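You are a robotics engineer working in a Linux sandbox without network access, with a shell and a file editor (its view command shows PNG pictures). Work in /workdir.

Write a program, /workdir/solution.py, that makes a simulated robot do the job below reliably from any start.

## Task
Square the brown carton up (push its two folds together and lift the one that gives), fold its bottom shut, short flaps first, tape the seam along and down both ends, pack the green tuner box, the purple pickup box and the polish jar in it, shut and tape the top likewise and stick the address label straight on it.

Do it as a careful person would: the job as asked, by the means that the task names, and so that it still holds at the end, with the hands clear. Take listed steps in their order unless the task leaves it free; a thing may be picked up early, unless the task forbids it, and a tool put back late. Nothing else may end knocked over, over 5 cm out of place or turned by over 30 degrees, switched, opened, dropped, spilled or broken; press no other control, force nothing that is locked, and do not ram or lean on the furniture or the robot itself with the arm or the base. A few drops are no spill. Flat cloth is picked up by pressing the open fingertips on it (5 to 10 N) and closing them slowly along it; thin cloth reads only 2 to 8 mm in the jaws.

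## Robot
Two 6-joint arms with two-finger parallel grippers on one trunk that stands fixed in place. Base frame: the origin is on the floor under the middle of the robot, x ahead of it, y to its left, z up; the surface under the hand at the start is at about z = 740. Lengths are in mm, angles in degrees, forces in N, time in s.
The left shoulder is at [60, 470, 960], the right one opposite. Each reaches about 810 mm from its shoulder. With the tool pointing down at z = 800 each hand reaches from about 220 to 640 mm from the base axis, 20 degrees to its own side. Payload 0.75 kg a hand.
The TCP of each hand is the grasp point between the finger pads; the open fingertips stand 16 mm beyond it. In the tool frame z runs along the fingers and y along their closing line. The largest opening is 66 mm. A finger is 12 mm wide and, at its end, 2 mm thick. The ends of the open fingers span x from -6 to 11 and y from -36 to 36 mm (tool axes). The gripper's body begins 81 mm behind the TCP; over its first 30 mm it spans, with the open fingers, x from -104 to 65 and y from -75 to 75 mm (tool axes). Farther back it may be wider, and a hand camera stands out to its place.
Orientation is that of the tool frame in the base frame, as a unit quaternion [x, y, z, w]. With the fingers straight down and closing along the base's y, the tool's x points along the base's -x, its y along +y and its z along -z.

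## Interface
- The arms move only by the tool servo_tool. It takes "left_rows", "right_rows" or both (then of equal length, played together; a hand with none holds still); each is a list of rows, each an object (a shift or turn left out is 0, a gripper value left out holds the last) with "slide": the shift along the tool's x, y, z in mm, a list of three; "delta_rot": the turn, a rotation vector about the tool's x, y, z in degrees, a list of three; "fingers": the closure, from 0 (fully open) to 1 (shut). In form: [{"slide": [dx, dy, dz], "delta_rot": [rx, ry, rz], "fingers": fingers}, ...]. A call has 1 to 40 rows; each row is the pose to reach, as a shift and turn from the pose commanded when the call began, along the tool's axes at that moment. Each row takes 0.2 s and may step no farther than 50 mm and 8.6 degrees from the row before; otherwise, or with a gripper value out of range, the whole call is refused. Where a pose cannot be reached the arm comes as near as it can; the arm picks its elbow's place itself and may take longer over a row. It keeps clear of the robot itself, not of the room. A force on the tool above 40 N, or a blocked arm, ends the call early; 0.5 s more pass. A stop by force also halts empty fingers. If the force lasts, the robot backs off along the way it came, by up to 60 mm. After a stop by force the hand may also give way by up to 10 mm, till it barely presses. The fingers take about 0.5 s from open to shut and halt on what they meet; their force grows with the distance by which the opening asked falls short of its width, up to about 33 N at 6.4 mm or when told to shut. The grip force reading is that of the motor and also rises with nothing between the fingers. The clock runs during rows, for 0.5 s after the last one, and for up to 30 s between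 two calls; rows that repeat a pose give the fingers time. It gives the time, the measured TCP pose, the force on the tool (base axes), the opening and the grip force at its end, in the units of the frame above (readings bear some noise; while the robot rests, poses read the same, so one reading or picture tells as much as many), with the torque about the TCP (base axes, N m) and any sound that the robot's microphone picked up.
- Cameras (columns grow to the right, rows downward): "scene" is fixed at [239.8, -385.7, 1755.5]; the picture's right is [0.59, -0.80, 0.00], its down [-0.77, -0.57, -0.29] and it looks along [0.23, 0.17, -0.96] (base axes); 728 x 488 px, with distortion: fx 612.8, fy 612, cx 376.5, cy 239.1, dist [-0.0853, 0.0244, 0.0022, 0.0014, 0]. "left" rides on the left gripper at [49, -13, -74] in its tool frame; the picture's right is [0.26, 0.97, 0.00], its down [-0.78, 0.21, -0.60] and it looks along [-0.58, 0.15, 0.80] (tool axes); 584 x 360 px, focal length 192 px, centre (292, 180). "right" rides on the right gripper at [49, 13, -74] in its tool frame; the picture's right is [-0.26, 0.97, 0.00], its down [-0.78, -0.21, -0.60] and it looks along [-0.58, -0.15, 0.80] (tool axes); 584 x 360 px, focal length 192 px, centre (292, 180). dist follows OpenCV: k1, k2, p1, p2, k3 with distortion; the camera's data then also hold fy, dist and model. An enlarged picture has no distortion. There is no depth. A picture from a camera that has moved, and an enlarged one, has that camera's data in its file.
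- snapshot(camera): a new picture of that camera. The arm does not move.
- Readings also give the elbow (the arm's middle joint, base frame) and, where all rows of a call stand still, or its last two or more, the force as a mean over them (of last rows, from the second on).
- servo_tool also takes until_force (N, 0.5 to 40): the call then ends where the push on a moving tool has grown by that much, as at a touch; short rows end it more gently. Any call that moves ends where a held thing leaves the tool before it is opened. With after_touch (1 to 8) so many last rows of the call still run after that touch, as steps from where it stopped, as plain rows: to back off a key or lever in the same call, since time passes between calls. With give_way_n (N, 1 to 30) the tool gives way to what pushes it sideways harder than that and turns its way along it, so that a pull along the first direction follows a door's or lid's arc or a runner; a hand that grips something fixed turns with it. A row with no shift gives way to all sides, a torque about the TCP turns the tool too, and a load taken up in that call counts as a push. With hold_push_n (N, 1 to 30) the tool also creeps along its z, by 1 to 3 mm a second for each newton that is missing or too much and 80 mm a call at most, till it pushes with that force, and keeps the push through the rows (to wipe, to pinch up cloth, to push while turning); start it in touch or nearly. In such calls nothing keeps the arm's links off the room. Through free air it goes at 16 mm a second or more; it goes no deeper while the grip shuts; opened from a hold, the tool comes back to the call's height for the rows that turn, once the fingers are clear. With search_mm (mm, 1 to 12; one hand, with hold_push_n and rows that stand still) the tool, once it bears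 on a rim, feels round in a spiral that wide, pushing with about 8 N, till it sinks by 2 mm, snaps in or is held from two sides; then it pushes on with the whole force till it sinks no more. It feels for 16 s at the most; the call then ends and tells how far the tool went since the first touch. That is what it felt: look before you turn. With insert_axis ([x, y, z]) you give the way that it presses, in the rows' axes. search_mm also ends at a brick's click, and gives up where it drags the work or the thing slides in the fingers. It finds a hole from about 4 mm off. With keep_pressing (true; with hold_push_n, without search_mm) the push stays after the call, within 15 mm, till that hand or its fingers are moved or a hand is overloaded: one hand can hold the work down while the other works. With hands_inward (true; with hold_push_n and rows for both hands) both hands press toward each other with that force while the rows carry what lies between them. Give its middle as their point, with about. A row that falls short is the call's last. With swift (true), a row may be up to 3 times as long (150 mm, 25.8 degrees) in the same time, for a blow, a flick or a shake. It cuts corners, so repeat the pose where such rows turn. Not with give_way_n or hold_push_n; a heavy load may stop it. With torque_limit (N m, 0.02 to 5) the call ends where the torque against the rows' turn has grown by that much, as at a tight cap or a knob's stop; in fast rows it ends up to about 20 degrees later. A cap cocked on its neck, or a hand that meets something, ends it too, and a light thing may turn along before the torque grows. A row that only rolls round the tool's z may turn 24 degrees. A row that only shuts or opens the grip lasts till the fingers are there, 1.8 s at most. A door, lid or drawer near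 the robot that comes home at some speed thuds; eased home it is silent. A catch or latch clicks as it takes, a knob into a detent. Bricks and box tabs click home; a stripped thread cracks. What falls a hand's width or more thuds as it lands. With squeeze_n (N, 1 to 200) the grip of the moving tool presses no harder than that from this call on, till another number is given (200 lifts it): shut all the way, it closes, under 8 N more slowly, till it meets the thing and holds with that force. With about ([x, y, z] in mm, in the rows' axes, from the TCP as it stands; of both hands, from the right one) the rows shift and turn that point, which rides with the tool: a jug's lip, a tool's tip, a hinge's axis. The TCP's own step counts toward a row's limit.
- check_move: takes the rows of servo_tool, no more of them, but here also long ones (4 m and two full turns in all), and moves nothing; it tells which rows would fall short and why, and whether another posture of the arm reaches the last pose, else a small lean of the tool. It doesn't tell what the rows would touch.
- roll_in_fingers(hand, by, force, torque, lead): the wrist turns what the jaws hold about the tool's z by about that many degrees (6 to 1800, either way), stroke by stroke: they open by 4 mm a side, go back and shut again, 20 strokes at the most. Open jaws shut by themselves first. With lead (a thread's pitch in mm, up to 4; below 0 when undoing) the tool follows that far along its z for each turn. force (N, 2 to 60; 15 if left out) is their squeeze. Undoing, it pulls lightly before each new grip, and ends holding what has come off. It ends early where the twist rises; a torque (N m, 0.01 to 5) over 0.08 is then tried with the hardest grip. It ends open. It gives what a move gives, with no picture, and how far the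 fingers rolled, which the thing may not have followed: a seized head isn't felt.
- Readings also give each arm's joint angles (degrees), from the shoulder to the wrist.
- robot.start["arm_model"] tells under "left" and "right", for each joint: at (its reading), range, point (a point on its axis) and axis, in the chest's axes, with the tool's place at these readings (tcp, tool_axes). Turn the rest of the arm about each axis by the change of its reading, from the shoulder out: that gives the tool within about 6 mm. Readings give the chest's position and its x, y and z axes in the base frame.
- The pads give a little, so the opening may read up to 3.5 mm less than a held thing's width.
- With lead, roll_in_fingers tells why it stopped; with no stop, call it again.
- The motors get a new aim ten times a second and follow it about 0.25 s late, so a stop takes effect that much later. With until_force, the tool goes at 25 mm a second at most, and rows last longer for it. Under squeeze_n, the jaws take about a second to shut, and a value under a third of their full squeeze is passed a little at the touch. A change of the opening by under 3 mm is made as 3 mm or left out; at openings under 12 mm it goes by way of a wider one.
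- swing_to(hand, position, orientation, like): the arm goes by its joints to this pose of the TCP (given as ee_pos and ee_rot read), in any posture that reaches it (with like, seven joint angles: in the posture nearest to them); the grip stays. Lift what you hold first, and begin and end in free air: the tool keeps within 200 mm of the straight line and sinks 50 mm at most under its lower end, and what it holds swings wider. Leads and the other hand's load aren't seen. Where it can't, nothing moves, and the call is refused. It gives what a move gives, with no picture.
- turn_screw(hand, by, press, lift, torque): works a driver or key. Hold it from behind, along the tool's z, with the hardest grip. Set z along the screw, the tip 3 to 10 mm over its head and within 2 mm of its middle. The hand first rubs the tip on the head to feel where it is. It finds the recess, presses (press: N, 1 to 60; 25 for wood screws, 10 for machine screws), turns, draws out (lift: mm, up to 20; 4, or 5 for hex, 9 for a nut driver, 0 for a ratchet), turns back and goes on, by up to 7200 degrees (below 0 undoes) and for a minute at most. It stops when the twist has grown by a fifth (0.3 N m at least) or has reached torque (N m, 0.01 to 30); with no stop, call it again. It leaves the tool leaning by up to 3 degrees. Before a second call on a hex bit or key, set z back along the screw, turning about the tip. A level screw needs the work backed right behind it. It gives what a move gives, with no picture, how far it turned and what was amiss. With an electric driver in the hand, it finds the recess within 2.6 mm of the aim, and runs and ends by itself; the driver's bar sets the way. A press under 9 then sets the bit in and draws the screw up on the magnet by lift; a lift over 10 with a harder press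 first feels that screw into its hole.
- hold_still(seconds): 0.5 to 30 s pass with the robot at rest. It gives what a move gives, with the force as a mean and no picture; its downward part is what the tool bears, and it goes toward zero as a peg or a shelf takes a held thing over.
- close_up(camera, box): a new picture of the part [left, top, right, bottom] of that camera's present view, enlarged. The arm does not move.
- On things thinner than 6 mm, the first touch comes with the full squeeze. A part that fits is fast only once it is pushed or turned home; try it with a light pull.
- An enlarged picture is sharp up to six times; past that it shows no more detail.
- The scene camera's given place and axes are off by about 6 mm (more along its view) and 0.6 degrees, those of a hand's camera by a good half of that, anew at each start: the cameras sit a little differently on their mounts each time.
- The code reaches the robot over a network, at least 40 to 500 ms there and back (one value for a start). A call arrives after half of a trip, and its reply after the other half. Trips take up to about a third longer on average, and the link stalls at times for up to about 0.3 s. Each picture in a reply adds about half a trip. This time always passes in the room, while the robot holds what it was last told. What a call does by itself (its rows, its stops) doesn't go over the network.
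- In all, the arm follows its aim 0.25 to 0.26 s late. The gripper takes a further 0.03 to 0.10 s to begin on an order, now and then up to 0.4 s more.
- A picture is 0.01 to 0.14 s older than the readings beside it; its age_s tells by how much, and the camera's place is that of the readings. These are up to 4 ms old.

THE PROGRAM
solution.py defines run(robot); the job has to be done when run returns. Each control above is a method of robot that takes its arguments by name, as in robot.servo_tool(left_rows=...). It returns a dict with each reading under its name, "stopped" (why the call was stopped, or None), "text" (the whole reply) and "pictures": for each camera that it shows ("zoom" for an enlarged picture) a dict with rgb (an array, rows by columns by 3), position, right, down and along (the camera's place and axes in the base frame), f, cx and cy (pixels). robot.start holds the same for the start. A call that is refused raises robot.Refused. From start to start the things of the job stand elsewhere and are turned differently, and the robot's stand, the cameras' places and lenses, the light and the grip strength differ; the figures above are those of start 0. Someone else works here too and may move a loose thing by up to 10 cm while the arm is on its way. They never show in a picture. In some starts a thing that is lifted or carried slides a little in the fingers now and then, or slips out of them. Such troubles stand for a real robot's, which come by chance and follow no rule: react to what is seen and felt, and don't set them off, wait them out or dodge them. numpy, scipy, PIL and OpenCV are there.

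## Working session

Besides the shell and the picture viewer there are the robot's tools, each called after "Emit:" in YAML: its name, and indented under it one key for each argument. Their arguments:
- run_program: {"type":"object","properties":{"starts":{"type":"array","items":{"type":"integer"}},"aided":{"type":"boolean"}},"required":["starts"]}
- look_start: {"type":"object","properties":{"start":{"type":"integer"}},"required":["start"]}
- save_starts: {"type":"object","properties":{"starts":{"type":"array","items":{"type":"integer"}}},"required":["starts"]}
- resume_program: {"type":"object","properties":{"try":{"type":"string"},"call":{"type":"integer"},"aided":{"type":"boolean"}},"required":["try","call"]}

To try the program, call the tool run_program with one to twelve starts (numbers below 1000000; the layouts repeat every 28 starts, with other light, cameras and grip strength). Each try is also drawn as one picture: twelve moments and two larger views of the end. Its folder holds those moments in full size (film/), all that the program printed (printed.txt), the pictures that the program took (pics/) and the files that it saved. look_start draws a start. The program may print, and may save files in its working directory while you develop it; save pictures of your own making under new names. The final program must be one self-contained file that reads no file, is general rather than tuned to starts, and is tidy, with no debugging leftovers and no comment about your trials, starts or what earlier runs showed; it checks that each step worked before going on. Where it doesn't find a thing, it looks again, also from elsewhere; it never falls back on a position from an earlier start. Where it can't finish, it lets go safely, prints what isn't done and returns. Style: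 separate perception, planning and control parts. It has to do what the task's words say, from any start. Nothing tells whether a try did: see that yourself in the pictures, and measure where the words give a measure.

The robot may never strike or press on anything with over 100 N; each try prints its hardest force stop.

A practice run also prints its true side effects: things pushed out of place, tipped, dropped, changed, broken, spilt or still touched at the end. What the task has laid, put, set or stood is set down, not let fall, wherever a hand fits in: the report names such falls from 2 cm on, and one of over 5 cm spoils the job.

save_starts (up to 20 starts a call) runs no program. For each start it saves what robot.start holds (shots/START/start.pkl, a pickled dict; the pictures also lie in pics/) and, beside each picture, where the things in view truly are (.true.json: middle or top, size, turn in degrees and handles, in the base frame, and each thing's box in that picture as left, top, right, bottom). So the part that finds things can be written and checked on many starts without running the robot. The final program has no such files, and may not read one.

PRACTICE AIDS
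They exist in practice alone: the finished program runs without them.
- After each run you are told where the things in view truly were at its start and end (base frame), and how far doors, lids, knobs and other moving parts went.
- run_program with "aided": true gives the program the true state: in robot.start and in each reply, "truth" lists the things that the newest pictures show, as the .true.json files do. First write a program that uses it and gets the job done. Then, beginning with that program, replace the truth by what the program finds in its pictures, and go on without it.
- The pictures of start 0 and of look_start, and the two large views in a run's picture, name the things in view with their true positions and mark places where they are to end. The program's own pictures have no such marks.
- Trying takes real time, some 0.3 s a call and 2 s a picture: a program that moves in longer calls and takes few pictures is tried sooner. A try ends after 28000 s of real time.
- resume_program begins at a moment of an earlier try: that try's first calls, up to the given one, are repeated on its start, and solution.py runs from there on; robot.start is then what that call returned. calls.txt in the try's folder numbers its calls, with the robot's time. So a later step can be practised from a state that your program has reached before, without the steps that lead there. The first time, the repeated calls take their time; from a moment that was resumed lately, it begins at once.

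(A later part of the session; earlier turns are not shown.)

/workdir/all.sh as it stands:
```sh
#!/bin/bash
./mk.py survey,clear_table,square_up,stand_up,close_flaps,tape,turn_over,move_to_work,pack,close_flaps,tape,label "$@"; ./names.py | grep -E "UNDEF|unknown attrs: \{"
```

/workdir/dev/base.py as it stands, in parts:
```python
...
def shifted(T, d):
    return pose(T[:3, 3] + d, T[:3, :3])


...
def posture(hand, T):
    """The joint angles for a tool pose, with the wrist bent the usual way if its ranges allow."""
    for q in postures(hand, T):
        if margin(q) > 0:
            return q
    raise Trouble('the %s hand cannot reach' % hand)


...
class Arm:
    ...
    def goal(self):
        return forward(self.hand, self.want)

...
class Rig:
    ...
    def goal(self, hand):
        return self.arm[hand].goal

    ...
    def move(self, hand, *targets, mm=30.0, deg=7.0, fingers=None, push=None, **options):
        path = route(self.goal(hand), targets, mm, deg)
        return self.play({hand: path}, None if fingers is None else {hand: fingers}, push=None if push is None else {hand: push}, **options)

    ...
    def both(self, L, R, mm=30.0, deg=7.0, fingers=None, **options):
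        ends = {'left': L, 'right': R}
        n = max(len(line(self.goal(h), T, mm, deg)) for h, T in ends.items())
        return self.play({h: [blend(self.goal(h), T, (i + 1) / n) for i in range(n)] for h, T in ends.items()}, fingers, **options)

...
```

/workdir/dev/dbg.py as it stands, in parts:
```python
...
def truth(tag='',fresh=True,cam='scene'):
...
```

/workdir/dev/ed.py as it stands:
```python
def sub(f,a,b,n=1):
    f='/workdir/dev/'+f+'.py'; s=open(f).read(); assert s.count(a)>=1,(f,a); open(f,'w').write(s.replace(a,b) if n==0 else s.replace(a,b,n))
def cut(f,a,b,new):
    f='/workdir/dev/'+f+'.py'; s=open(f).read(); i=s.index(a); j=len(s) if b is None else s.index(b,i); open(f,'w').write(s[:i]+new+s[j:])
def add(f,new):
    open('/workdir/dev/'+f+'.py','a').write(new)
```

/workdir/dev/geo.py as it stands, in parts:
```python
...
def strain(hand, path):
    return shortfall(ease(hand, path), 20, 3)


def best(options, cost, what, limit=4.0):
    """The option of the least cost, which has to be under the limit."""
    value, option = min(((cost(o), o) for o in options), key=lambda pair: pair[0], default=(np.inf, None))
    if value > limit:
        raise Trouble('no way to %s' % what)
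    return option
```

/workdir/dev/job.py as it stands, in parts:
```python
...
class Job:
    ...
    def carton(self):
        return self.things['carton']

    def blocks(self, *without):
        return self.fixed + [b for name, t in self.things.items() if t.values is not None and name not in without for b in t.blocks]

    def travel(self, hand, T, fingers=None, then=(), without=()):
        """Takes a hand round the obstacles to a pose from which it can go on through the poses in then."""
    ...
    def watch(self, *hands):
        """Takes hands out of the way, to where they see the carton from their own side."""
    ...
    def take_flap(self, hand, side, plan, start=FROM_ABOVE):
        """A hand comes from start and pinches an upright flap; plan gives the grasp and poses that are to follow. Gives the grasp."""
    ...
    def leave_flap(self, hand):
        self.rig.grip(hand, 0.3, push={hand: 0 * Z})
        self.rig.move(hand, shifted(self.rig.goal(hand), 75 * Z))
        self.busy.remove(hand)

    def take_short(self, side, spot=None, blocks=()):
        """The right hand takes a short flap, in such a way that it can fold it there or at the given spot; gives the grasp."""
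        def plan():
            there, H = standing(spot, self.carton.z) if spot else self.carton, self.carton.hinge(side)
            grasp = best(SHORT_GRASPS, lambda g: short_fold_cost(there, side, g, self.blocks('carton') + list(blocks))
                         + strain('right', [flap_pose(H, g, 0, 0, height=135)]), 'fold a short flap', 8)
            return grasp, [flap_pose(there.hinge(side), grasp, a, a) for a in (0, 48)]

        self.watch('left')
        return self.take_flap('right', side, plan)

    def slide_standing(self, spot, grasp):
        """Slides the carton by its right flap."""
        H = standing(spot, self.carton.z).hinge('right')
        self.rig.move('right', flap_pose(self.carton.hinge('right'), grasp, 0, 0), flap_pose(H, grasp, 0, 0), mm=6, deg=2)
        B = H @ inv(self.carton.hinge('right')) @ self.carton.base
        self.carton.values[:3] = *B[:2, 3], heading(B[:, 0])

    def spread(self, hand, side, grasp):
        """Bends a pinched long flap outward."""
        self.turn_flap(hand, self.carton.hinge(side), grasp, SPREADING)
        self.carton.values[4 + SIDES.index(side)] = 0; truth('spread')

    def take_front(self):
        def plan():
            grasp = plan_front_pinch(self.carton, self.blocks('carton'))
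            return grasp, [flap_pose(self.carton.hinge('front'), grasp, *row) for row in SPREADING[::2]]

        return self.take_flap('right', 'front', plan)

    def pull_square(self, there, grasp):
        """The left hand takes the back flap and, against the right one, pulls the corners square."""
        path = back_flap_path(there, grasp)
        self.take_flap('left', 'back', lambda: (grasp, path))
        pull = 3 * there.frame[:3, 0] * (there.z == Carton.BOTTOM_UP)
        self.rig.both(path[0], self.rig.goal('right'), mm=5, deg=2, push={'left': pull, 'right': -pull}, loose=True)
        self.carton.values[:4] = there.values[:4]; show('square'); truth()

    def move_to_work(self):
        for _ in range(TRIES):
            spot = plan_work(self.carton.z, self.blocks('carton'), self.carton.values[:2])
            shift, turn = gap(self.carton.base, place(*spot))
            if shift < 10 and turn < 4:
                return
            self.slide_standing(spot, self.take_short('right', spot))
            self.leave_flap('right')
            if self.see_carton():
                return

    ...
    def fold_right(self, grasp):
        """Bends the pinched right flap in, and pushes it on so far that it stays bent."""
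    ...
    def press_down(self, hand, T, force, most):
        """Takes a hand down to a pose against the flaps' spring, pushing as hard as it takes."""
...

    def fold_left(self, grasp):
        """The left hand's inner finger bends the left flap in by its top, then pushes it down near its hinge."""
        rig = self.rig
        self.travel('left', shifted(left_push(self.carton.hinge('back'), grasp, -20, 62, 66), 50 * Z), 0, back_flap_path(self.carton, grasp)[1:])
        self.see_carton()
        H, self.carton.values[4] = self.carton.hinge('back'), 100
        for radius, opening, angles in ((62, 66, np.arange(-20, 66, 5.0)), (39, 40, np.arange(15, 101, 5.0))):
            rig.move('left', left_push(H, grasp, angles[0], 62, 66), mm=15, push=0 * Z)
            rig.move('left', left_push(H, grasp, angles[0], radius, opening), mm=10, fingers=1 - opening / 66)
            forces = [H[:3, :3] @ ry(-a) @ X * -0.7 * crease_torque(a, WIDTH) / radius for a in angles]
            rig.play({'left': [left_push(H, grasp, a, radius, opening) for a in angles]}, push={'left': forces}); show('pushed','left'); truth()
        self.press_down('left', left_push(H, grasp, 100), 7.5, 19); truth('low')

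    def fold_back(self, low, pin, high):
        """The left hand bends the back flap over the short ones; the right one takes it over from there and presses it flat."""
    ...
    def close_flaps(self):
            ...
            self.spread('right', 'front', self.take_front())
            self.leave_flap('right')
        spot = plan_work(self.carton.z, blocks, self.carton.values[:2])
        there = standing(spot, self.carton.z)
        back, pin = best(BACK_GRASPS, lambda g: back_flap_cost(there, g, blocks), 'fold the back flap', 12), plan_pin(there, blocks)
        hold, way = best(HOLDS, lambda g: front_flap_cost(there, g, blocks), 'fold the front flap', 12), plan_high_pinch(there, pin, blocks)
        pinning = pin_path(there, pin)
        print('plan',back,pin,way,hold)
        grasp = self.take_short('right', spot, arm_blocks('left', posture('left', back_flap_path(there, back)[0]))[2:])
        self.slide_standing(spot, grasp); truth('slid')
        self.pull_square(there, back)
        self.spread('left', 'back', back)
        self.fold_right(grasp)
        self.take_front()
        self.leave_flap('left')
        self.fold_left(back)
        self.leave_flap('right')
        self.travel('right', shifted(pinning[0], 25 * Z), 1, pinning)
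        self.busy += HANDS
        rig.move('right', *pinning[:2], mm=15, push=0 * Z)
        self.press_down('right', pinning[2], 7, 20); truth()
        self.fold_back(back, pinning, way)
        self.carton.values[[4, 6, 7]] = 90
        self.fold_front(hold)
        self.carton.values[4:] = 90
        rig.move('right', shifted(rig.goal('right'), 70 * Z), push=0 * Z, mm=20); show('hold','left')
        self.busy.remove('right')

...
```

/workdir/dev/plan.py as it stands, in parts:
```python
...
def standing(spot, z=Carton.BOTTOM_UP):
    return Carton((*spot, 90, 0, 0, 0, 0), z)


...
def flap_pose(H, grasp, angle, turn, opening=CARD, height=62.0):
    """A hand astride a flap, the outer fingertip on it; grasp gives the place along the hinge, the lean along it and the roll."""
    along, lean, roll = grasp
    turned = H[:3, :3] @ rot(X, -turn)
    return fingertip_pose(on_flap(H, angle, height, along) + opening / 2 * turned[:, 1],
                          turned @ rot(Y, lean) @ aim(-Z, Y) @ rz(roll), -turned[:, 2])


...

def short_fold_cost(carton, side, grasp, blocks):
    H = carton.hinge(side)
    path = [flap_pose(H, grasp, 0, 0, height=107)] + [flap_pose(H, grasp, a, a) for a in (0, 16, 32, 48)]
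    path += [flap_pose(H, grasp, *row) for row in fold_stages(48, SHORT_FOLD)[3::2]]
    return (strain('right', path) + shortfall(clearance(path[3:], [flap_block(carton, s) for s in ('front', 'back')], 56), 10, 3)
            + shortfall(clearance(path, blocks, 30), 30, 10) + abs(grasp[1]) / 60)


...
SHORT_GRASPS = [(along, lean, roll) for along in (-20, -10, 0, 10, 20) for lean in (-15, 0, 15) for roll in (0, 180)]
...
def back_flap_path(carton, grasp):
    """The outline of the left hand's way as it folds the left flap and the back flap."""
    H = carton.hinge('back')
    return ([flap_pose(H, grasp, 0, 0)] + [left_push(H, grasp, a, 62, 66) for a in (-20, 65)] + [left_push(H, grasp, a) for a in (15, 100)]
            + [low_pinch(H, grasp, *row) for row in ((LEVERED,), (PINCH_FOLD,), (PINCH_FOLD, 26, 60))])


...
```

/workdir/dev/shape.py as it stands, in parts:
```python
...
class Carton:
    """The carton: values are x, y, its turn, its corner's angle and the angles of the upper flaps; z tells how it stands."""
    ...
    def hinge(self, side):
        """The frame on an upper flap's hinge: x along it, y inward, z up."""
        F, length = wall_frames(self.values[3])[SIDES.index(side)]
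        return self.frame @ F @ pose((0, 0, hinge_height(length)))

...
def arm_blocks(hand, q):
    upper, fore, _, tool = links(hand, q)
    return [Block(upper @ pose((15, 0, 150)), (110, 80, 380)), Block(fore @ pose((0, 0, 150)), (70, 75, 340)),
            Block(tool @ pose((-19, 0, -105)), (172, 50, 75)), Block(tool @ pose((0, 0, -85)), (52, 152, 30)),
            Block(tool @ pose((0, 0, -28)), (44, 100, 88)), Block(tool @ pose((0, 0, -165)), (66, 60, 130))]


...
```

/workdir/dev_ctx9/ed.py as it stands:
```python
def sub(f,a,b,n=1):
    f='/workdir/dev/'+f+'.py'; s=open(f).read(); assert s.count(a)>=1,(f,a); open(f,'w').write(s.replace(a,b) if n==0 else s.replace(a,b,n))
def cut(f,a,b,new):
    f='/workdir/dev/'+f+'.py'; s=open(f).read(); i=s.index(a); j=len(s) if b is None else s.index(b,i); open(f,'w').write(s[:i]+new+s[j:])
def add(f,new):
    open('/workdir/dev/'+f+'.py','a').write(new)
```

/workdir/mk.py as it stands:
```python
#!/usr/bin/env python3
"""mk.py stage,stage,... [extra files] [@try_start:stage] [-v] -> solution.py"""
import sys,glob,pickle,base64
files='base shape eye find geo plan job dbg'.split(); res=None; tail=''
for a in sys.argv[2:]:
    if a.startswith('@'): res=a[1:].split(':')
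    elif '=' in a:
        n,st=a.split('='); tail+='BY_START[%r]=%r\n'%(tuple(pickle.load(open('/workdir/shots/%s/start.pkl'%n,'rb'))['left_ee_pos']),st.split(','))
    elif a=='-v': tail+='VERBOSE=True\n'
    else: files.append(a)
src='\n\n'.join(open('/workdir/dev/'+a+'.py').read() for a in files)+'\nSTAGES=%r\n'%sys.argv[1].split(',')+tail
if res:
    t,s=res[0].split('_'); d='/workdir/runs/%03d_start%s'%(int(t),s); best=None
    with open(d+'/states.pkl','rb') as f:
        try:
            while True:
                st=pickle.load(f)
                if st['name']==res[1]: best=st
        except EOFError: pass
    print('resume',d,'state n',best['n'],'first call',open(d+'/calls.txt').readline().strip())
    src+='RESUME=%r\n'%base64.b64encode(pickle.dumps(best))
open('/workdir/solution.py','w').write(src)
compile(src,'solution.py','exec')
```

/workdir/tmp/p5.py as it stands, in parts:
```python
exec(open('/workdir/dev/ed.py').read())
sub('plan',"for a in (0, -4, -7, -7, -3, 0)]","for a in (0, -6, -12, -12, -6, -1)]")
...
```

```bash
cd /workdir; cat > tmp/e.py <<'E'
exec(open('/workdir/dev/ed.py').read())
cut('job',"    def take_short(","    def spread(",'''    def take_right(self, spot, blocks=()):
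        """The right hand takes the right flap and slides the carton by it to a spot, where it can fold it; gives the grasp."""
        def moved():
            return Carton((*spot, *self.carton.values[3:]), self.carton.z)

        def plan():
            there = standing(spot, self.carton.z)
            grasp = best(SHORT_GRASPS, lambda g: short_fold_cost(there, g, self.blocks('carton') + list(blocks))
                         + strain('right', [flap_pose(c.hinge('right'), g, 0, 0, height=z) for c, z in ((self.carton, 135), (moved(), 62))]),
                         'fold the right flap', 8)
            return grasp, [flap_pose(c.hinge('right'), grasp, a, a) for c, a in ((moved(), 0), (there, 48))]

        self.watch('left')
        grasp = self.take_flap('right', 'right', plan)
        self.rig.move('right', *(flap_pose(c.hinge('right'), grasp, 0, 0) for c in (self.carton, moved())), mm=6, deg=2)
        self.things['carton'] = moved()
        return grasp

''')
sub('plan','''def short_fold_cost(carton, side, grasp, blocks):
    H = carton.hinge(side)''','''def short_fold_cost(carton, grasp, blocks):
    H = carton.hinge('right')''')
sub('job','''    def pull_square(self, there, grasp):''','''    def pull_square(self, there, grasp, right):''')
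sub('job',"self.rig.both(path[0], self.rig.goal('right'), mm=5, deg=2, push={'left': pull, 'right': -pull}, loose=True)","self.rig.both(path[0], flap_pose(there.hinge('right'), right, 0, 0), mm=5, deg=2, push={'left': pull, 'right': -pull}, loose=True)")
sub('job',"self.slide_standing(spot, self.take_short('right', spot))","self.take_right(spot)")
cut('job',"        grasp = self.take_short('right', spot, arm","        self.fold_back(back, pinning, way)",'''        grasp = self.take_right(spot, arm_blocks('left', posture('left', back_flap_path(there, back)[0]))[2:]); truth('slid')
        self.pull_square(there, back, grasp)
        self.spread('left', 'back', back)
        self.fold_right(grasp)
        if self.carton.z == Carton.TOP_UP:
            self.take_front()
            self.fold_left(back)
            self.leave_flap('right')
            self.pin_right(pinning, 7)
        else:
            self.pin_right(pinning, 11)
            self.fold_left(back)
''')
sub('job','''    def fold_left(self, grasp):
        """The left hand's inner finger bends the left flap in by its top, then pushes it down near its hinge."""
        rig = self.rig
''','''    def pin_right(self, path, force):
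        """The right hand holds the right flap down, which also keeps the corners square."""
        self.travel('right', shifted(path[0], 25 * Z), 1, path)
        self.busy.append('right')
        self.rig.move('right', *path[:2], mm=15, push=0 * Z)
        self.press_down('right', path[2], force, 20); truth()
        self.carton.values[6] = 100

    def fold_left(self, grasp):
        """The left hand's inner finger bends the left flap in by its top, then pushes it down near its hinge."""
        rig = self.rig
        self.leave_flap('left')
        self.busy.append('left')
''')
E
python3 tmp/e.py; ./all.sh; cat dry.py | head -60
```

```text
#!/usr/bin/env python3
"""dry.py [layouts]: kinematic run with an obliging world"""
import os,sys,json,glob,time; os.chdir('/workdir/tmp')
g={'__name__':'sol'}; exec(open('/workdir/solution.py').read(),g)
np,pickle,base64=g['np'],g['pickle'],g['base64']
LAY=pickle.load(open('/workdir/tmp/layouts.pkl','rb'))
D=pickle.load(open('/workdir/shots/4/start.pkl','rb'))
class Mock:
    def __init__(s):
        s.t=0; s.pics=D['pictures']
        if g['RESUME']:
            st=pickle.loads(base64.b64decode(g['RESUME'])); s.sent={h:st['arms'][h]['sent'] for h in g['HANDS']}; s.q={h:st['arms'][h]['read'] for h in g['HANDS']}
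        else:
            s.q={h:np.delete(np.array(D[h+'_joint angles']),2) for h in g['HANDS']}; s.sent={h:g['forward'](h,s.q[h]) for h in g['HANDS']}
        s.start=s.reply()
    def reply(s):
        r={'t':s.t,'stopped':None,'text':'','pictures':dict(s.pics,zoom=s.pics['scene'])}
        for h in g['HANDS']: r.update({h+'_joint angles':np.insert(s.q[h],2,0),h+'_force':[0,0,0],h+'_torque':[0,0,0],h+'_grip_width':22.0,h+'_ee_pos':g['forward'](h,s.q[h])[:3,3]})
        return r
    def servo_tool(s,**k):
        s.t+=0.2*max(len(k.get(h+'_rows',[])) for h in g['HANDS'])+0.8; return s.reply()
    def snapshot(s,**k): return {k:v for k,v in s.reply().items() if k in('pictures','text','stopped')}
    close_up=snapshot
    def swing_to(s,**k): return s.reply()
    def hold_still(s,**k): return s.reply()
_drive=g['Rig'].drive
def drive(self,*a,**k):
    r=_drive(self,*a,**k)
    for h,A in self.arm.items(): A.read=A.want-A.offset; self.robot._r.q[h]=A.read
    return r
g['Rig'].drive=drive
_swing=g['Rig'].swing
def swing(self,h,q):
    self.robot._r.q[h]=q-self.arm[h].offset; r=_swing(self,h,q); self.arm[h].read=q-self.arm[h].offset; return r
g['Rig'].swing=swing
class Blind:
    def __getattr__(s,k): return lambda *a,**kw: None
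def locate(views,thing,*a):
    if thing.values is None: thing.values=np.array(LAY[L][thing.name],float)
    return True
g.update(locate=locate,search=lambda v,t,*a:(np.array(LAY[L][t.name],float),1),zoom=lambda *a,**k:None)
g['Sight'].view=lambda s,*a,**k:Blind(); g['Sight'].calibrate=lambda *a:1; g['Job'].holds=lambda *a:True
if os.path.exists('/workdir/dev/dry_more.py'): exec(open('/workdir/dev/dry_more.py').read())
bad=0
for L in (range(28) if sys.argv[1:]==['all'] else [int(a) for a in sys.argv[1:]] or [4]):
    m=Mock(); t=time.time(); g['_log'].seek(0); g['_log'].truncate()
    try: g['run'](m); print('dry ok',L,'t=%.0f cpu %.0f'%(m.t,time.time()-t),*[l.strip() for l in open('log.txt') if l.startswith('plan')])
    except Exception as e:
        import traceback; bad=1
        print(L,[l for l in open('log.txt') if l.startswith('FAILED')][-1:] if type(e).__name__=='Trouble' else ''.join(traceback.format_exc().splitlines(True)[-8:])[-600:],*[l.strip() for l in open('log.txt') if l.startswith('plan')])
sys.exit(bad)
```

```bash
cd /workdir; cat dev/dry_more.py; timeout 300 ./dry.py 5 2>&1 | cut -c1-700
```

```text
g['fit_carton']=lambda v,c,*a:(g['Carton'](c.values,c.z),1)
def _ll(views,t,*a): t.values=np.array(LAY[L]['leaflet'],float)
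g['locate_leaflet']=_ll
def _touch(self,hand,way,distance,*a):
    self.move(hand,g['shifted'](self.goal(hand),g['unit'](way)*(distance*0.4))); return True
g['Rig'].touch=_touch
FAILED tape AttributeError("'function' object has no attribute 'error'")
5          ~~~~~~~~^^^
  File "<string>", line 2358, in run
  File "<string>", line 2150, in tape
  File "<string>", line 2077, in see_gun
  File "<string>", line 902, in fit_gun
  File "<string>", line 745, in fit
  File "<string>", line 720, in measure
AttributeError: 'function' object has no attribute 'error'
 plan flat [491. -70.] 5 plan (-90, 0) 0 0.0 plan (390, -170, 40) (1, 50, 5, 0) plan work (420, -160, 37) 0.9 plan (90, 45, 180) (-83, 40, 0, 42, 180) (-88, -68, 180, -10) (-99, -34, 0, 0) plan (30, -68, 5.75) [140, 30, 0]
```

Emit:
run_program:
  starts: [44,47,18,5]
  aided: true

```text
start 44: the program ran to its end; ended at 385 s after 224 calls; force stops 0; side effects: parts carton right bottom is still touched; pc pickup is still touched; pc tuners is still touched; pc polish is still touched; picture: runs/077_start44/film.png
truly, at the start (base frame, mm): brown carton middle [358.0, -65.0, 742.0], turned -89.0 degrees; green tuner box middle [417.0, 122.0, 757.0], turned 1.0 degrees; brown carton inside top [313.0, -65.0, 828.0], turned -89.0 degrees; purple pickup box middle [308.0, 157.0, 759.0], turned -82.0 degrees; polish jar middle [442.0, 275.0, 761.0], turned -12.0 degrees; address label middle [557.0, 112.0, 815.0], turned -81.0 degrees; brown carton left wall middle [357.0, -30.0, 749.0], turned to 2.0 degrees (shut 90.0, open 0.0); brown carton left bottom flap middle [267.0, -31.0, 749.0], turned to 0.0 degrees (shut 90.0, open 0.0); brown carton front bottom flap middle [264.0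, -66.0, 742.0], turned to 0.0 degrees (shut 90.0, open 0.0); brown carton back wall middle [359.0, -235.0, 752.0], turned to 178.0 degrees (shut 90.0, open 0.0); brown carton left top flap middle [447.0, -29.0, 749.0], turned to 0.0 degrees (shut 90.0, open 0.0); brown carton front top flap middle [451.0, -64.0, 742.0], turned to 0.0 degrees (shut 90.0, open 0.0); brown carton back bottom flap middle [266.0, -236.0, 752.0], turned to 0.0 degrees (shut 90.0, open 0.0); brown carton back top flap middle [453.0, -234.0, 752.0], turned to 0.0 degrees (shut 90.0, open 0.0); label feeder middle [616.0, 122.0, 777.0], turned -81.0 degrees
truly, at the end (base frame, mm): brown carton middle [336.0, -200.0, 876.0], turned -67.0 degrees; green tuner box middle [4.0, -79.0, 850.0], turned -1.0 degrees; brown carton inside top [416.0, -166.0, 921.0], turned -67.0 degrees; purple pickup box middle [1.0, 2.0, 852.0], turned 180.0 degrees; polish jar middle [7.0, 86.0, 854.0], turned -12.0 degrees; address label middle [557.0, 112.0, 815.0], turned -81.0 degrees; brown carton right bottom flap middle [449.0, -241.0, 920.0], turned to 94.0 degrees (shut 90.0, open 0.0); brown carton right wall middle [465.0, -282.0, 876.0], turned to 87.7 degrees (shut 90.0, open 0.0); brown carton back bottom flap middle [509.0, -135.0, 969.0], turned to -14.6 degrees (shut 90.0, open 0.0); brown carton back wall middle [499.0, -139.0, 876.0], turned to 92.3 degrees (shut 90.0, open 0.0); brown carton right top flap middle [464.0, -282.0, 786.0], turned to 0.4 degrees (shut 90.0, open 0.0); brown carton front bottom flap middle [337.0, -200.0, 970.0], turned to 0.7 degrees (shut 90.0, open 0.0); brown carton back top flap middle [501.0, -138.0, 783.0], turned to -3.5 degrees (shut 90.0, open 0.0);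 brown carton left bottom flap middle [371.0, -58.0, 966.0], turned to 1.3 degrees (shut 90.0, open 0.0); brown carton front top flap middle [337.0, -200.0, 783.0], turned to 0.5 degrees (shut 90.0, open 0.0); brown carton left wall middle [371.0, -57.0, 876.0], turned to 87.7 degrees (shut 90.0, open 0.0)
truly, parts that move: brown carton left wall turns from 90 (shut) to 0 (open) degrees: 2 at the start, 2 to 135 on the way, 87.7 at the end; brown carton left bottom flap turns from 90 (shut) to 0 (open) degrees: 0 at the start, 0 to 3.5 on the way, 1.3 at the end; brown carton front bottom flap turns from 90 (shut) to 0 (open) degrees: 0 at the start, 0 to 2.4 on the way, 0.7 at the end; brown carton back wall turns from 90 (shut) to 0 (open) degrees: 178 at the start, 45 to 178 on the way, 92.3 at the end; brown carton left top flap turns from 90 (shut) to 0 (open) degrees: 0 at the start, -0.7 to 0 on the way, -0.6 at the end; brown carton front top flap turns from 90 (shut) to 0 (open) degrees: 0 at the start, -0.1 to 11.8 on the way, 0.5 at the end; brown carton back bottom flap turns from 90 (shut) to 0 (open) degrees: 0 at the start, -35.2 to 0 on the way, -14.6 at the end; brown carton back top flap turns from 90 (shut) to 0 (open) degrees: 0 at the start, -20.2 to 1.4 on the way, -3.5 at the end
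FAILED close_flaps Trouble('the carton is not to be seen')

start 47: the program ran to its end; ended at 451 s after 221 calls; force stops 0; side effects: pc pickup is still touched; pc tuners is still touched; pc polish is still touched; parts carton right bottom is still touched; picture: runs/077_start47/film.png
truly, at the start (base frame, mm): brown carton middle [318.0, -164.0, 742.0], turned -70.0 degrees; green tuner box middle [387.0, 226.0, 757.0], turned 53.0 degrees; brown carton inside top [276.0, -179.0, 828.0], turned -70.0 degrees; purple pickup box middle [332.0, 44.0, 759.0], turned 92.0 degrees; polish jar middle [281.0, 309.0, 761.0], turned -52.0 degrees; address label middle [410.0, 50.0, 815.0], turned -73.0 degrees; label feeder middle [467.0, 68.0, 777.0], turned -73.0 degrees; brown carton left top flap middle [390.0, -100.0, 749.0], turned to 0.0 degrees (shut 90.0, open 0.0); brown carton left wall middle [305.0, -131.0, 749.0], turned to 2.0 degrees (shut 90.0, open 0.0); brown carton left bottom flap middle [221.0, -162.0, 749.0], turned to 0.0 degrees (shut 90.0, open 0.0); brown carton front bottom flap middle [229.0, -196.0, 742.0], turned to 0.0 degrees (shut 90.0, open 0.0); brown carton front top flap middle [406.0, -132.0, 742.0], turned to 0.0 degrees (shut 90.0, open 0.0); brown carton back wall middle [376.0, -324.0, 752.0], turned to 178.0 degrees (shut 90.0, open 0.0); brown carton back bottom flap middle [288.0, -356.0, 752.0], turned to 0.0 degrees (shut 90.0, open 0.0); brown carton back top flap middle [464.0, -291.0, 752.0], turned to 0.0 degrees (shut 90.0, open 0.0); leaflet middle [698.0, -129.0, 873.0], turned -102.0 degrees
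truly, at the end (base frame, mm): brown carton middle [361.0, -246.0, 878.0], turned -60.0 degrees; green tuner box middle [7.0, -85.0, 850.0], turned 0.0 degrees; brown carton inside top [437.0, -203.0, 922.0], turned -60.0 degrees; purple pickup box middle [7.0, 77.0, 852.0], turned -179.0 degrees; polish jar middle [6.0, -1.0, 854.0], turned -51.0 degrees; address label middle [410.0, 50.0, 815.0], turned -73.0 degrees; brown carton right bottom flap middle [479.0, -274.0, 918.0], turned to 98.2 degrees (shut 90.0, open 0.0); brown carton right wall middle [498.0, -312.0, 877.0], turned to 87.7 degrees (shut 90.0, open 0.0); brown carton back bottom flap middle [517.0, -165.0, 970.0], turned to -1.3 degrees (shut 90.0, open 0.0); brown carton back wall middle [515.0, -166.0, 876.0], turned to 92.3 degrees (shut 90.0, open 0.0); brown carton front bottom flap middle [362.0, -245.0, 972.0], turned to 0.9 degrees (shut 90.0, open 0.0); brown carton right top flap middle [497.0, -312.0, 787.0], turned to 0.4 degrees (shut 90.0, open 0.0); brown carton back top flap middle [509.0, -169.0, 782.0], turned to 7.2 degrees (shut 90.0, open 0.0); brown carton left bottom flap middle [379.0, -100.0, 967.0], turned to 1.3 degrees (shut 90.0, open 0.0); brown carton left wall middle [377.0, -100.0, 877.0], turned to 87.7 degrees (shut 90.0, open 0.0); brown carton front top flap middle [360.0, -247.0, 784.0], turned to 0.9 degrees (shut 90.0, open 0.0)
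truly, parts that move: brown carton left top flap turns from 90 (shut) to 0 (open) degrees: 0 at the start, -0.2 to 0 on the way, -0.2 at the end; brown carton left wall turns from 90 (shut) to 0 (open) degrees: 2 at the start, 2 to 135 on the way, 87.7 at the end; brown carton left bottom flap turns from 90 (shut) to 0 (open) degrees: 0 at the start, -0.2 to 2.8 on the way, 1.3 at the end; brown carton front bottom flap turns from 90 (shut) to 0 (open) degrees: 0 at the start, 0 to 2.3 on the way, 0.9 at the end; brown carton front top flap turns from 90 (shut) to 0 (open) degrees: 0 at the start, 0 to 13.4 on the way, 0.9 at the end; brown carton back wall turns from 90 (shut) to 0 (open) degrees: 178 at the start, 45 to 178 on the way, 92.3 at the end; brown carton back bottom flap turns from 90 (shut) to 0 (open) degrees: 0 at the start, -5.2 to 0.2 on the way, -1.3 at the end; brown carton back top flap turns from 90 (shut) to 0 (open) degrees: 0 at the start, 0 to 7.4 on the way, 7.2 at the end
FAILED close_flaps Trouble('the carton is not to be seen')

start 18: the program ran to its end; ended at 406 s after 235 calls; force stops 0; side effects: pc pickup is still touched; pc tuners is still touched; pc polish is still touched; parts carton right bottom is still touched; picture: runs/077_start18/film.png
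truly, at the start (base frame, mm): brown carton middle [384.0, -204.0, 742.0], turned -89.0 degrees; green tuner box middle [342.0, 198.0, 757.0], turned -109.0 degrees; brown carton inside top [339.0, -205.0, 828.0], turned -89.0 degrees; purple pickup box middle [303.0, -5.0, 759.0], turned 116.0 degrees; polish jar middle [432.0, 168.0, 761.0], turned 179.0 degrees; address label middle [392.0, 16.0, 815.0], turned -101.0 degrees; brown carton back top flap middle [481.0, -372.0, 752.0], turned to 0.0 degrees (shut 90.0, open 0.0); brown carton back wall middle [387.0, -374.0, 752.0], turned to 178.0 degrees (shut 90.0, open 0.0); label feeder middle [451.0, 5.0, 777.0], turned -101.0 degrees; brown carton back bottom flap middle [293.0, -375.0, 752.0], turned to 0.0 degrees (shut 90.0, open 0.0); brown carton front top flap middle [478.0, -203.0, 742.0], turned to 0.0 degrees (shut 90.0, open 0.0); brown carton left top flap middle [473.0, -167.0, 749.0], turned to 0.0 degrees (shut 90.0, open 0.0); brown carton left bottom flap middle [294.0, -170.0, 749.0], turned to 0.0 degrees (shut 90.0, open 0.0); brown carton left wall middle [383.0, -169.0, 749.0], turned to 2.0 degrees (shut 90.0, open 0.0); brown carton front bottom flap middle [290.0, -206.0, 742.0], turned to 0.0 degrees (shut 90.0, open 0.0); leaflet middle [698.0, -178.0, 873.0], turned -90.0 degrees
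truly, at the end (base frame, mm): brown carton middle [358.0, -315.0, 876.0], turned -64.0 degrees; green tuner box middle [9.0, -84.0, 850.0], turned 180.0 degrees; brown carton inside top [436.0, -277.0, 921.0], turned -64.0 degrees; purple pickup box middle [8.0, 78.0, 852.0], turned -180.0 degrees; polish jar middle [6.0, -5.0, 854.0], turned 178.0 degrees; address label middle [392.0, 16.0, 815.0], turned -101.0 degrees; brown carton right bottom flap middle [474.0, -350.0, 922.0], turned to 92.1 degrees (shut 90.0, open 0.0); brown carton back bottom flap middle [518.0, -244.0, 970.0], turned to -1.3 degrees (shut 90.0, open 0.0); brown carton back wall middle [517.0, -244.0, 876.0], turned to 92.3 degrees (shut 90.0, open 0.0); brown carton right wall middle [491.0, -389.0, 876.0], turned to 87.7 degrees (shut 90.0, open 0.0); brown carton front bottom flap middle [359.0, -315.0, 970.0], turned to 0.9 degrees (shut 90.0, open 0.0); brown carton left bottom flap middle [384.0, -171.0, 966.0], turned to 1.3 degrees (shut 90.0, open 0.0); brown carton left wall middle [384.0, -170.0, 876.0], turned to 87.7 degrees (shut 90.0, open 0.0); brown carton back top flap middle [516.0, -245.0, 783.0], turned to 1.3 degrees (shut 90.0, open 0.0); brown carton front top flap middle [359.0, -315.0, 783.0], turned to 0.5 degrees (shut 90.0, open 0.0); brown carton left top flap middle [384.0, -170.0, 787.0], turned to 0.1 degrees (shut 90.0, open 0.0)
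truly, parts that move: brown carton back top flap turns from 90 (shut) to 0 (open) degrees: 0 at the start, 0 to 6.8 on the way, 1.3 at the end; brown carton back wall turns from 90 (shut) to 0 (open) degrees: 178 at the start, 45 to 178 on the way, 92.3 at the end; brown carton back bottom flap turns from 90 (shut) to 0 (open) degrees: 0 at the start, -5.6 to 0 on the way, -1.3 at the end; brown carton front top flap turns from 90 (shut) to 0 (open) degrees: 0 at the start, 0 to 12.3 on the way, 0.5 at the end; brown carton left top flap turns from 90 (shut) to 0 (open) degrees: 0 at the start, 0 to 0.1 on the way, 0.1 at the end; brown carton left bottom flap turns from 90 (shut) to 0 (open) degrees: 0 at the start, -0.8 to 9.1 on the way, 1.3 at the end; brown carton left wall turns from 90 (shut) to 0 (open) degrees: 2 at the start, 2 to 135 on the way, 87.7 at the end; brown carton front bottom flap turns from 90 (shut) to 0 (open) degrees: 0 at the start, 0 to 3.6 on the way, 0.9 at the end
FAILED close_flaps Trouble('the carton is not to be seen')

start 5: the program ran to its end; ended at 150 s after 67 calls; force stops 0; side effects: pc pickup is still touched; pc tuners is still touched; picture: runs/077_start5/film.png
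truly, at the start (base frame, mm): brown carton middle [491.0, -70.0, 742.0], turned -85.0 degrees; green tuner box middle [544.0, 180.0, 757.0], turned -90.0 degrees; brown carton inside top [447.0, -73.0, 828.0], turned -85.0 degrees; purple pickup box middle [436.0, 155.0, 759.0], turned -22.0 degrees; polish jar middle [483.0, 323.0, 761.0], turned -119.0 degrees; address label middle [605.0, 245.0, 815.0], turned -111.0 degrees; brown carton left bottom flap middle [399.0, -42.0, 749.0], turned to 0.0 degrees (shut 90.0, open 0.0); brown carton front bottom flap middle [398.0, -77.0, 742.0], turned to 0.0 degrees (shut 90.0, open 0.0); brown carton left wall middle [488.0, -35.0, 749.0], turned to 2.0 degrees (shut 90.0, open 0.0); brown carton back bottom flap middle [412.0, -247.0, 752.0], turned to 0.0 degrees (shut 90.0, open 0.0); brown carton back wall middle [505.0, -239.0, 752.0], turned to 178.0 degrees (shut 90.0, open 0.0); brown carton left top flap middle [578.0, -27.0, 749.0], turned to 0.0 degrees (shut 90.0, open 0.0); brown carton front top flap middle [585.0, -62.0, 742.0], turned to 0.0 degrees (shut 90.0, open 0.0); label feeder middle [661.0, 224.0, 777.0], turned -111.0 degrees
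truly, at the end (base frame, mm): brown carton middle [491.0, -70.0, 742.0], turned -85.0 degrees; green tuner box middle [33.0, -1.0, 850.0], turned 178.0 degrees; brown carton inside top [447.0, -73.0, 828.0], turned -85.0 degrees; polish jar middle [483.0, 323.0, 761.0], turned -119.0 degrees; address label middle [605.0, 245.0, 815.0], turned -111.0 degrees
truly, parts that move: brown carton left bottom flap turns from 90 (shut) to 0 (open) degrees: 0 at the start, 0 to 0 on the way, 0 at the end; brown carton front bottom flap turns from 90 (shut) to 0 (open) degrees: 0 at the start, 0 to 0 on the way, 0 at the end; brown carton left wall turns from 90 (shut) to 0 (open) degrees: 2 at the start, 2 to 2 on the way, 2 at the end; brown carton back bottom flap turns from 90 (shut) to 0 (open) degrees: 0 at the start, 0 to 0 on the way, 0 at the end; brown carton back wall turns from 90 (shut) to 0 (open) degrees: 178 at the start, 178 to 178 on the way, 178 at the end; brown carton left top flap turns from 90 (shut) to 0 (open) degrees: 0 at the start, 0 to 0 on the way, 0 at the end; brown carton front top flap turns from 90 (shut) to 0 (open) degrees: 0 at the start, 0 to 0 on the way, 0 at the end; brown carton right bottom flap turns from 90 (shut) to 0 (open) degrees: -0 at the start, -0 to -0 on the way, -0 at the end
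FAILED clear_table Trouble('the green tuner box is not to be seen')
```

```bash
cd /workdir; for s in 44 47 18; do echo == $s; sed -n '/stand_up done/,/\[24\]/p' runs/077_start$s/log.txt | cut -c1-150; done; cut -c1-200 runs/077_start5/log.txt
```

```text
== 44
     ~ stand_up done #145 t=277 cpu 2: C 329,-240,876 y-44.0 t90; wall 80; Blrfb 0,0,1,-1
plan work (420, -160, 37) 0.9
plan (90, 45, 180) (-83, 40, 0, 42, 180) (-88, -68, 180, -10) (-99, -34, 0, 0)
   see #150 0.93 404,-186,46,80,-2,2,0,0 err 4,1,0,0
     ~ slid C 323,-215,878 y-44.0 t90; wall 70; Blrfb 0,0,1,-1
   see #158 0.91 404,-174,47,71,-2,4,1,0 err 2,1,1,1
   see #162 0.87 404,-174,47,71,-2,4,2,-3 err 2,1,1,0
[square] #165 t=309 | L 439,-42,998 lag 0,0,-1 F 11,-18,2 w 3 | R 510,-246,989 lag -1,1,0 F -14,-4,-3 w 3
     ~  C 346,-217,877 y-52.0 t90; wall 89; Blrfb 0,-1,1,0; Tlrfb 0,0,-,1
     ~ spread C 347,-216,877 y-53.0 t90; wall 90; Blrfb 0,-1,1,0
[short] #169 t=316 | R 461,-177,918 lag -2,0,-4 F 3,1,9 w 57
     ~  C 343,-209,876 y-53.0 t90; wall 87; Blrfb 0,100,1,-1; Tlrfb 0,0,0,1
[press 11] #174 t=327 | R 435,-251,915 lag 2,1,5 F 3,2,11 w 0
     ~  C 341,-207,877 y-53.0 t90; wall 87; Blrfb 0,113,1,0
   see #181 0.74 415,-155,37,89,0,2,100,0 err 2,1,0,2
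[pushed] #184 t=339 | L 435,-53,953 lag 1,-2,5 F -9,15,0 w 66
     ~  C 377,-223,876 y-65.0 t90; wall 87; Blrfb 1,105,1,0
[pushed] #188 t=346 | L 429,-34,911 lag 2,-6,15 F 1,-2,6 w 40
     ~  C 377,-223,876 y-65.0 t90; wall 87; Blrfb 1,106,0,0
[press 8] #190 t=347 | L 429,-34,909 lag 3,-6,16 F -2,2,4 w 40
     ~ low C 377,-223,876 y-65.0 t90; wall 87; Blrfb 1,106,0,0
[24] #192 t=349 | L 422,-40,914 lag 4,-5,16 F -5,14,2 w 22
== 47
     ~ stand_up done #147 t=323 cpu 2: C 321,-257,876 y-47.0 t90; wall 84; Blrfb 0,0,1,0
plan work (400, -180, 37) 1.0
plan (90, 45, 180) (-83, 40, 0, 42, 180) (-88, -68, 180, -10) (-99, -34, 0, 0)
   see #152 0.92 393,-204,43,84,-1,0,1,1 err 2,-1,0,0
     ~ slid C 312,-237,878 y-46.0 t90; wall 77; Blrfb 0,0,1,0
   see #160 0.93 389,-191,44,77,-2,1,1,-1 err 2,0,0,0
[square] #163 t=357 | L 420,-63,1000 lag 0,0,-2 F 11,-18,1 w 2 | R 490,-265,988 lag 0,0,0 F -7,0,-2 w 2
     ~  C 329,-235,877 y-53.0 t90; wall 90; Blrfb 0,-1,1,0; Tlrfb 0,0,-,1
     ~ spread C 329,-235,878 y-52.0 t90; wall 90; Blrfb 0,-1,1,0; Tlrfb 0,0,-,1
[short] #167 t=366 | R 438,-197,919 lag 1,0,-5 F 1,1,9 w 56
     ~  C 322,-227,877 y-52.0 t90; wall 87; Blrfb 0,102,1,0; Tlrfb -,0,0,1
[press 11] #172 t=378 | R 415,-273,916 lag 3,3,3 F 3,0,12 w 0
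     ~  C 321,-225,879 y-53.0 t90; wall 87; Blrfb 0,114,1,0; Tlrfb -,0,2,1
   see #179 0.66 0.68 394,-172,38,89,0,0,100,0 err 1,2,1,2
[pushed] #182 t=394 | L 412,-70,954 lag 1,-3,5 F -9,13,-1 w 66
     ~  C 355,-246,876 y-62.0 t90; wall 87; Blrfb 1,105,1,0; Tlrfb 0,0,1,-
[pushed] #186 t=402 | L 407,-50,909 lag 2,-7,17 F 1,-2,5 w 40
     ~  C 355,-246,876 y-62.0 t90; wall 87; Blrfb 1,106,0,0; Tlrfb 0,0,1,-
[press 8] #188 t=404 | L 407,-50,908 lag 2,-7,18 F -1,4,4 w 40
     ~ low C 355,-246,876 y-62.0 t90; wall 87; Blrfb 1,106,0,0; Tlrfb 0,0,1,-
[24] #190 t=407 | L 400,-57,914 lag 4,-5,16 F -5,13,1 w 22
== 18
     ~ stand_up done #149 t=284 cpu 2: C 329,-252,876 y-48.0 t90; wall 84; Blrfb 0,0,1,-1
plan work (400, -220, 30) 1.4
plan (90, 45, 180) (-83, 40, 0, 42, 180) (-88, -68, 180, -10) (-95, -42, 0, 0)
   see #154 0.92 399,-201,42,85,1,1,0,-1 err -1,-1,0,0
     ~ slid C 317,-260,876 y-57.0 t90; wall 81; Blrfb 0,0,1,-1; Tlrfb -,0,1,0
   see #162 0.89 397,-224,33,81,1,1,1,-1 err -1,-1,0,0
[square] #165 t=314 | L 433,-106,999 lag 1,0,-1 F 15,-23,3 w 2 | R 478,-319,988 lag 1,3,1 F -3,2,-5 w 2
     ~  C 324,-266,877 y-60.0 t90; wall 90; Blrfb 0,0,1,0
     ~ spread C 325,-266,877 y-60.0 t90; wall 90; Blrfb 0,0,1,-1
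[short] #169 t=322 | R 437,-241,918 lag 0,-1,-4 F 1,3,9 w 56
     ~  C 322,-258,877 y-59.0 t90; wall 87; Blrfb 0,98,1,0
[press 11] #174 t=334 | R 404,-315,915 lag 2,3,4 F 2,2,10 w 0
     ~  C 321,-254,878 y-60.0 t90; wall 87; Blrfb 0,111,1,0; Tlrfb 0,0,2,0
   see #181 0.63 0.63 390,-229,31,92,1,1,100,-1 err -5,-2,-5,4
[pushed] #184 t=348 | L 417,-127,956 lag 1,-2,3 F -13,23,-1 w 66
     ~  C 371,-271,876 y-77.0 t90; wall 87; Blrfb 9,105,1,0
[pushed] #188 t=355 | L 413,-109,908 lag 3,-5,18 F 1,-3,5 w 40
     ~  C 371,-271,876 y-77.0 t90; wall 87; Blrfb 1,105,1,0
[press 8] #190 t=356 | L 413,-108,906 lag 3,-5,19 F -4,6,1 w 40
     ~ low C 371,-271,876 y-77.0 t90; wall 87; Blrfb 1,105,1,0
[24] #192 t=358 | L 406,-114,915 lag 4,-3,14 F -3,9,1 w 22
leaflet [791.8 -56.2   1.4]
  err tape  16,12,1 label 3,14,1 leafl ? green 3,13,1 purpl 3,11,1 polis 67,-162,0 carton 8,11,1,0 | [-0.9  0.1 -0.2 -1.4  2.   2.2] [ 1.  -0.2 -0.   1.  -3.8 -3.7]
     ~ survey done #30 t=72 cpu 4: wall 2
   locate #54 green tuner box False 514,194,-87
   locate #56 green tuner box False 514,194,-87
   locate #57 green tuner box False 514,194,-87
   locate #59 green tuner box False 514,194,-87
   locate #60 green tuner box False 514,194,-87
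   locate #62 green tuner box False 514,194,-87
   locate #63 green tuner box False 514,194,-87
   locate #65 green tuner box False 514,194,-87
   locate #66 green tuner box False 514,194,-87
FAILED clear_table #66 Trouble('the green tuner box is not to be seen') look_for:1632 < pick:1667 < clear_table:1705 < run:2358
     ~ end C 491,-70,742 y-85.0 t0; wall -
[end] #67 t=149 | L 407,287,1129 lag 0,0,1 F 11,-5,7 w 66 | R 325,-547,1105 lag -1,1,3 F -1,1,0 w 66
```

```bash
cd /workdir; for d in runs/0[4-6]*; do grep -q "\[pushed\]" $d/log.txt && { echo "$d $(grep -c 'close_flaps done' $d/log.txt)"; grep -B2 -A1 -m1 "\[pushed\]" $d/log.txt | cut -c1-130; }; done 2>/dev/null | tail -60
```

```text
runs/060_start32 0
[press 11] #169 t=302 | R 475,-243,921 lag 1,3,-2 F 7,-1,18 w 0
   see #175 0.87 435,-152,44,86,-1,0,100,0 err 4,-8,-1,-1
[pushed] #177 t=315 | L 448,-27,924 lag -3,-11,3 F -3,10,19 w 33
[press 11] #178 t=316 | L 448,-27,924 lag -3,-11,3 F -4,9,17 w 33
runs/061_start32 0
[press 11] #169 t=304 | R 475,-243,921 lag 1,3,-2 F 11,0,19 w 0
   see #175 0.85 436,-154,44,87,1,1,100,0 err 4,-8,-1,-1
[pushed] #178 t=317 | L 440,-60,958 lag 3,0,2 F -11,11,3 w 66
     ~  C 368,-206,877 y-45.0 t90; wall 87; Blrfb 64,102,0,0; Tlrfb -1,0,4,1
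runs/062_start32 1
[press 11] #169 t=304 | R 475,-243,922 lag 1,3,-3 F 5,0,17 w 0
   see #175 0.85 434,-152,44,87,1,1,100,0 err 3,-8,-1,-1
[pushed] #178 t=316 | L 438,-59,958 lag 3,0,2 F -10,11,3 w 66
     ~  C 366,-204,876 y-45.0 t90; wall 87; Blrfb 64,102,0,0; Tlrfb -1,0,5,-
runs/063_start32 1
[press 11] #169 t=303 | R 475,-243,921 lag 1,3,-2 F 6,-1,19 w 0
   see #175 0.90 436,-152,44,88,1,0,100,0 err 6,-10,-1,0
[pushed] #178 t=316 | L 439,-58,958 lag 3,0,1 F -10,12,3 w 66
     ~  C 367,-203,877 y-45.0 t90; wall 87; Blrfb 63,102,0,0; Tlrfb -1,0,5,-
runs/064_start32 0
[press 11] #169 t=304 | R 475,-243,922 lag 1,3,-2 F 11,0,19 w 0
   see #175 0.90 436,-151,44,88,1,0,100,0 err 5,-8,-1,0
[pushed] #178 t=316 | L 439,-57,957 lag 2,0,2 F -11,14,1 w 66
     ~  C 367,-203,877 y-46.0 t90; wall 87; Blrfb 65,102,0,0; Tlrfb -1,0,5,-
runs/065_start32 1
[press 11] #169 t=303 | R 474,-243,922 lag 1,3,-2 F 1,-1,17 w 0
   see #175 0.89 437,-152,44,88,1,0,100,0 err 5,-9,-1,0
[pushed] #178 t=315 | L 440,-57,957 lag 3,0,1 F -10,12,4 w 66
     ~  C 367,-203,877 y-46.0 t90; wall 87; Blrfb 64,102,0,0; Tlrfb -1,0,5,-
runs/069_start32 0
[press 5] #404 t=676 | R 476,-186,829 lag 3,3,7 F -21,-7,4 w 0 q 19,59,49,39,101,56
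   see #410 0.85 445,-104,50,92,2,2,100,3 err 11,-11,-1,4
[pushed] #413 t=688 | L 434,0,866 lag 2,-5,9 F -11,16,4 w 65
     ~  C 564,-56,792 y-57.0 t90; wall 87; Blrfb 89,89,90,90; Tlrfb 2,103,2,0
```

```bash
cd /workdir; cat dev/t9.py | head -40; python3 dev/t9.py "
for z,spots in ((Carton.BOTTOM_UP,[(420,-160,37),(400,-180,37),(400,-220,30),(420,-200,30),(420,-140,44)]),(Carton.TOP_UP,[(440,-180,44),(420,-180,44)])):
  for spot in spots:
    c=standing(spot,z); H=c.hinge('back'); o=[]
    left=[b for T in back_flap_path(c,(90,45,180))[:5] for b in arm_blocks('left',posture('left',T))[2:]]
    for along in (-100,-80,-60,-40):
      for lean in (-45,-30,-15,0,15):
        for roll in (0,180):
          g=(along,lean,roll); path=[flap_pose(H,g,0,0,height=h) for h in (115,62)]
          o.append((round(ease('right',path)),round(clearance(path,left,46)),g))
    print(spot,sorted([x for x in o if x[1]>20],reverse=True)[:5])
"
```

```text
import os,sys; os.chdir('/workdir/tmp')
exec(open('/workdir/solution.py').read())
from builtins import print
np.set_printoptions(precision=0,suppress=True)
LAY=pickle.load(open('layouts.pkl','rb'))
def blocks_of(L):
    T=things_of_the_job(); out=[]
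    for k in ('tape gun','label feeder','leaflet'): T[k].values=np.array(LAY[L][k],float); out+=T[k].blocks
    return out
def tr(f,*a):
    try: return f(*a)
    except Trouble as e: return 'NO '+str(e)
def kept(path):
    out=[]
    with open(path,'rb') as f:
        try:
            while True:
                ws,extra=pickle.load(f); vs=[]
                for w in ws:
                    v=object.__new__(View); v.__dict__.update(w); v.optics=Optics(); v.optics.__dict__.update(w['optics']); v.scores={}
                    l=np.log(cv2.GaussianBlur(v.rgb.astype(np.float32),(0,0),0.7)+6); v.tones=np.dstack([l[...,0]-l[...,1],l[...,2]-l[...,1],l[...,1]]); vs.append(v)
                out.append((vs,*extra))
        except EOFError: return out
def draw(v,sets,P=None,half=90,k=4):
    im=cv2.resize(v.rgb[...,::-1],None,fx=k,fy=k,interpolation=cv2.INTER_CUBIC); im=np.ascontiguousarray((255*(im/255.)**0.75).astype(np.uint8))
    for solids,c in sets:
        for s in solids:
            px=(v.project(s)+.5)*k-.5; cv2.polylines(im,[np.round(px[hull(px)]).astype(np.int32)],True,c,1)
    if P is None: return im
    u=(v.project(P)*k).astype(int); h=half*k; im=cv2.copyMakeBorder(im,h,h,h,h,0); u=np.clip(u,0,(im.shape[1]-2*h,im.shape[0]-2*h)); return im[u[1]:u[1]+2*h,u[0]:u[0]+2*h]
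def why(hand,path,flip=0):
    path=path[:1]+route(path[0],path[1:],40,10)
    first=postures(hand,path[0]); qs=follow(hand,path,first[flip]) if first else None
    if qs is None: return 'far'
    P=np.vstack([apply(T,hand_points()) for T in path])
    v={'J%d:'%(i+1):np.minimum(qs[:,i]-LOW[i],HIGH[i]-qs[:,i]).min() for i in range(6)}
    v.update(elb=qs[:,2].min()-18,fold=160-qs[:,2].max(),w=np.abs(qs[:,4]).min()-4,pl=PLATFORM.distance(P).min()-8,po=POST.distance(P).min(),st=60-np.abs(np.diff(qs,axis=0)).max())
    k=min(v,key=v.get); return '%s%d'%(k,v[k])+('/%d'%qs[:,2].min() if qs[:,2].min()<62 else '')
exec(sys.argv[1])
(420, -160, 37) [(-99, 146, (-100, -45, 180)), (-99, 145, (-100, -45, 0)), (-99, 136, (-100, -30, 180)), (-99, 126, (-80, -45, 180)), (-99, 125, (-80, -45, 0))]
(400, -180, 37) [(-3, 87, (-40, -45, 180)), (-99, 146, (-100, -45, 180)), (-99, 145, (-100, -45, 0)), (-99, 136, (-100, -30, 180)), (-99, 126, (-80, -45, 180))]
(400, -220, 30) [(22, 76, (-100, 15, 180)), (22, 22, (-100, 15, 0)), (21, 56, (-80, 15, 180)), (20, 87, (-40, -45, 180)), (20, 86, (-40, -45, 0))]
(420, -200, 30) [(10, 87, (-40, -45, 180)), (8, 86, (-40, -45, 0)), (1, 107, (-60, -45, 180)), (-1, 76, (-40, -30, 180)), (-2, 106, (-60, -45, 0))]
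(420, -140, 44) [(-99, 146, (-100, -45, 180)), (-99, 145, (-100, -45, 0)), (-99, 136, (-100, -30, 180)), (-99, 126, (-80, -45, 180)), (-99, 125, (-80, -45, 0))]
(440, -180, 44) [(6, 22, (-40, 15, 180)), (3, 38, (-60, 15, 180)), (-99, 146, (-100, -45, 180)), (-99, 145, (-100, -45, 0)), (-99, 136, (-100, -30, 180))]
(420, -180, 44) [(22, 22, (-40, 15, 180)), (20, 38, (-60, 15, 180)), (18, 56, (-80, 15, 180)), (18, 22, (-100, 15, 0)), (16, 76, (-100, 15, 180))]
```

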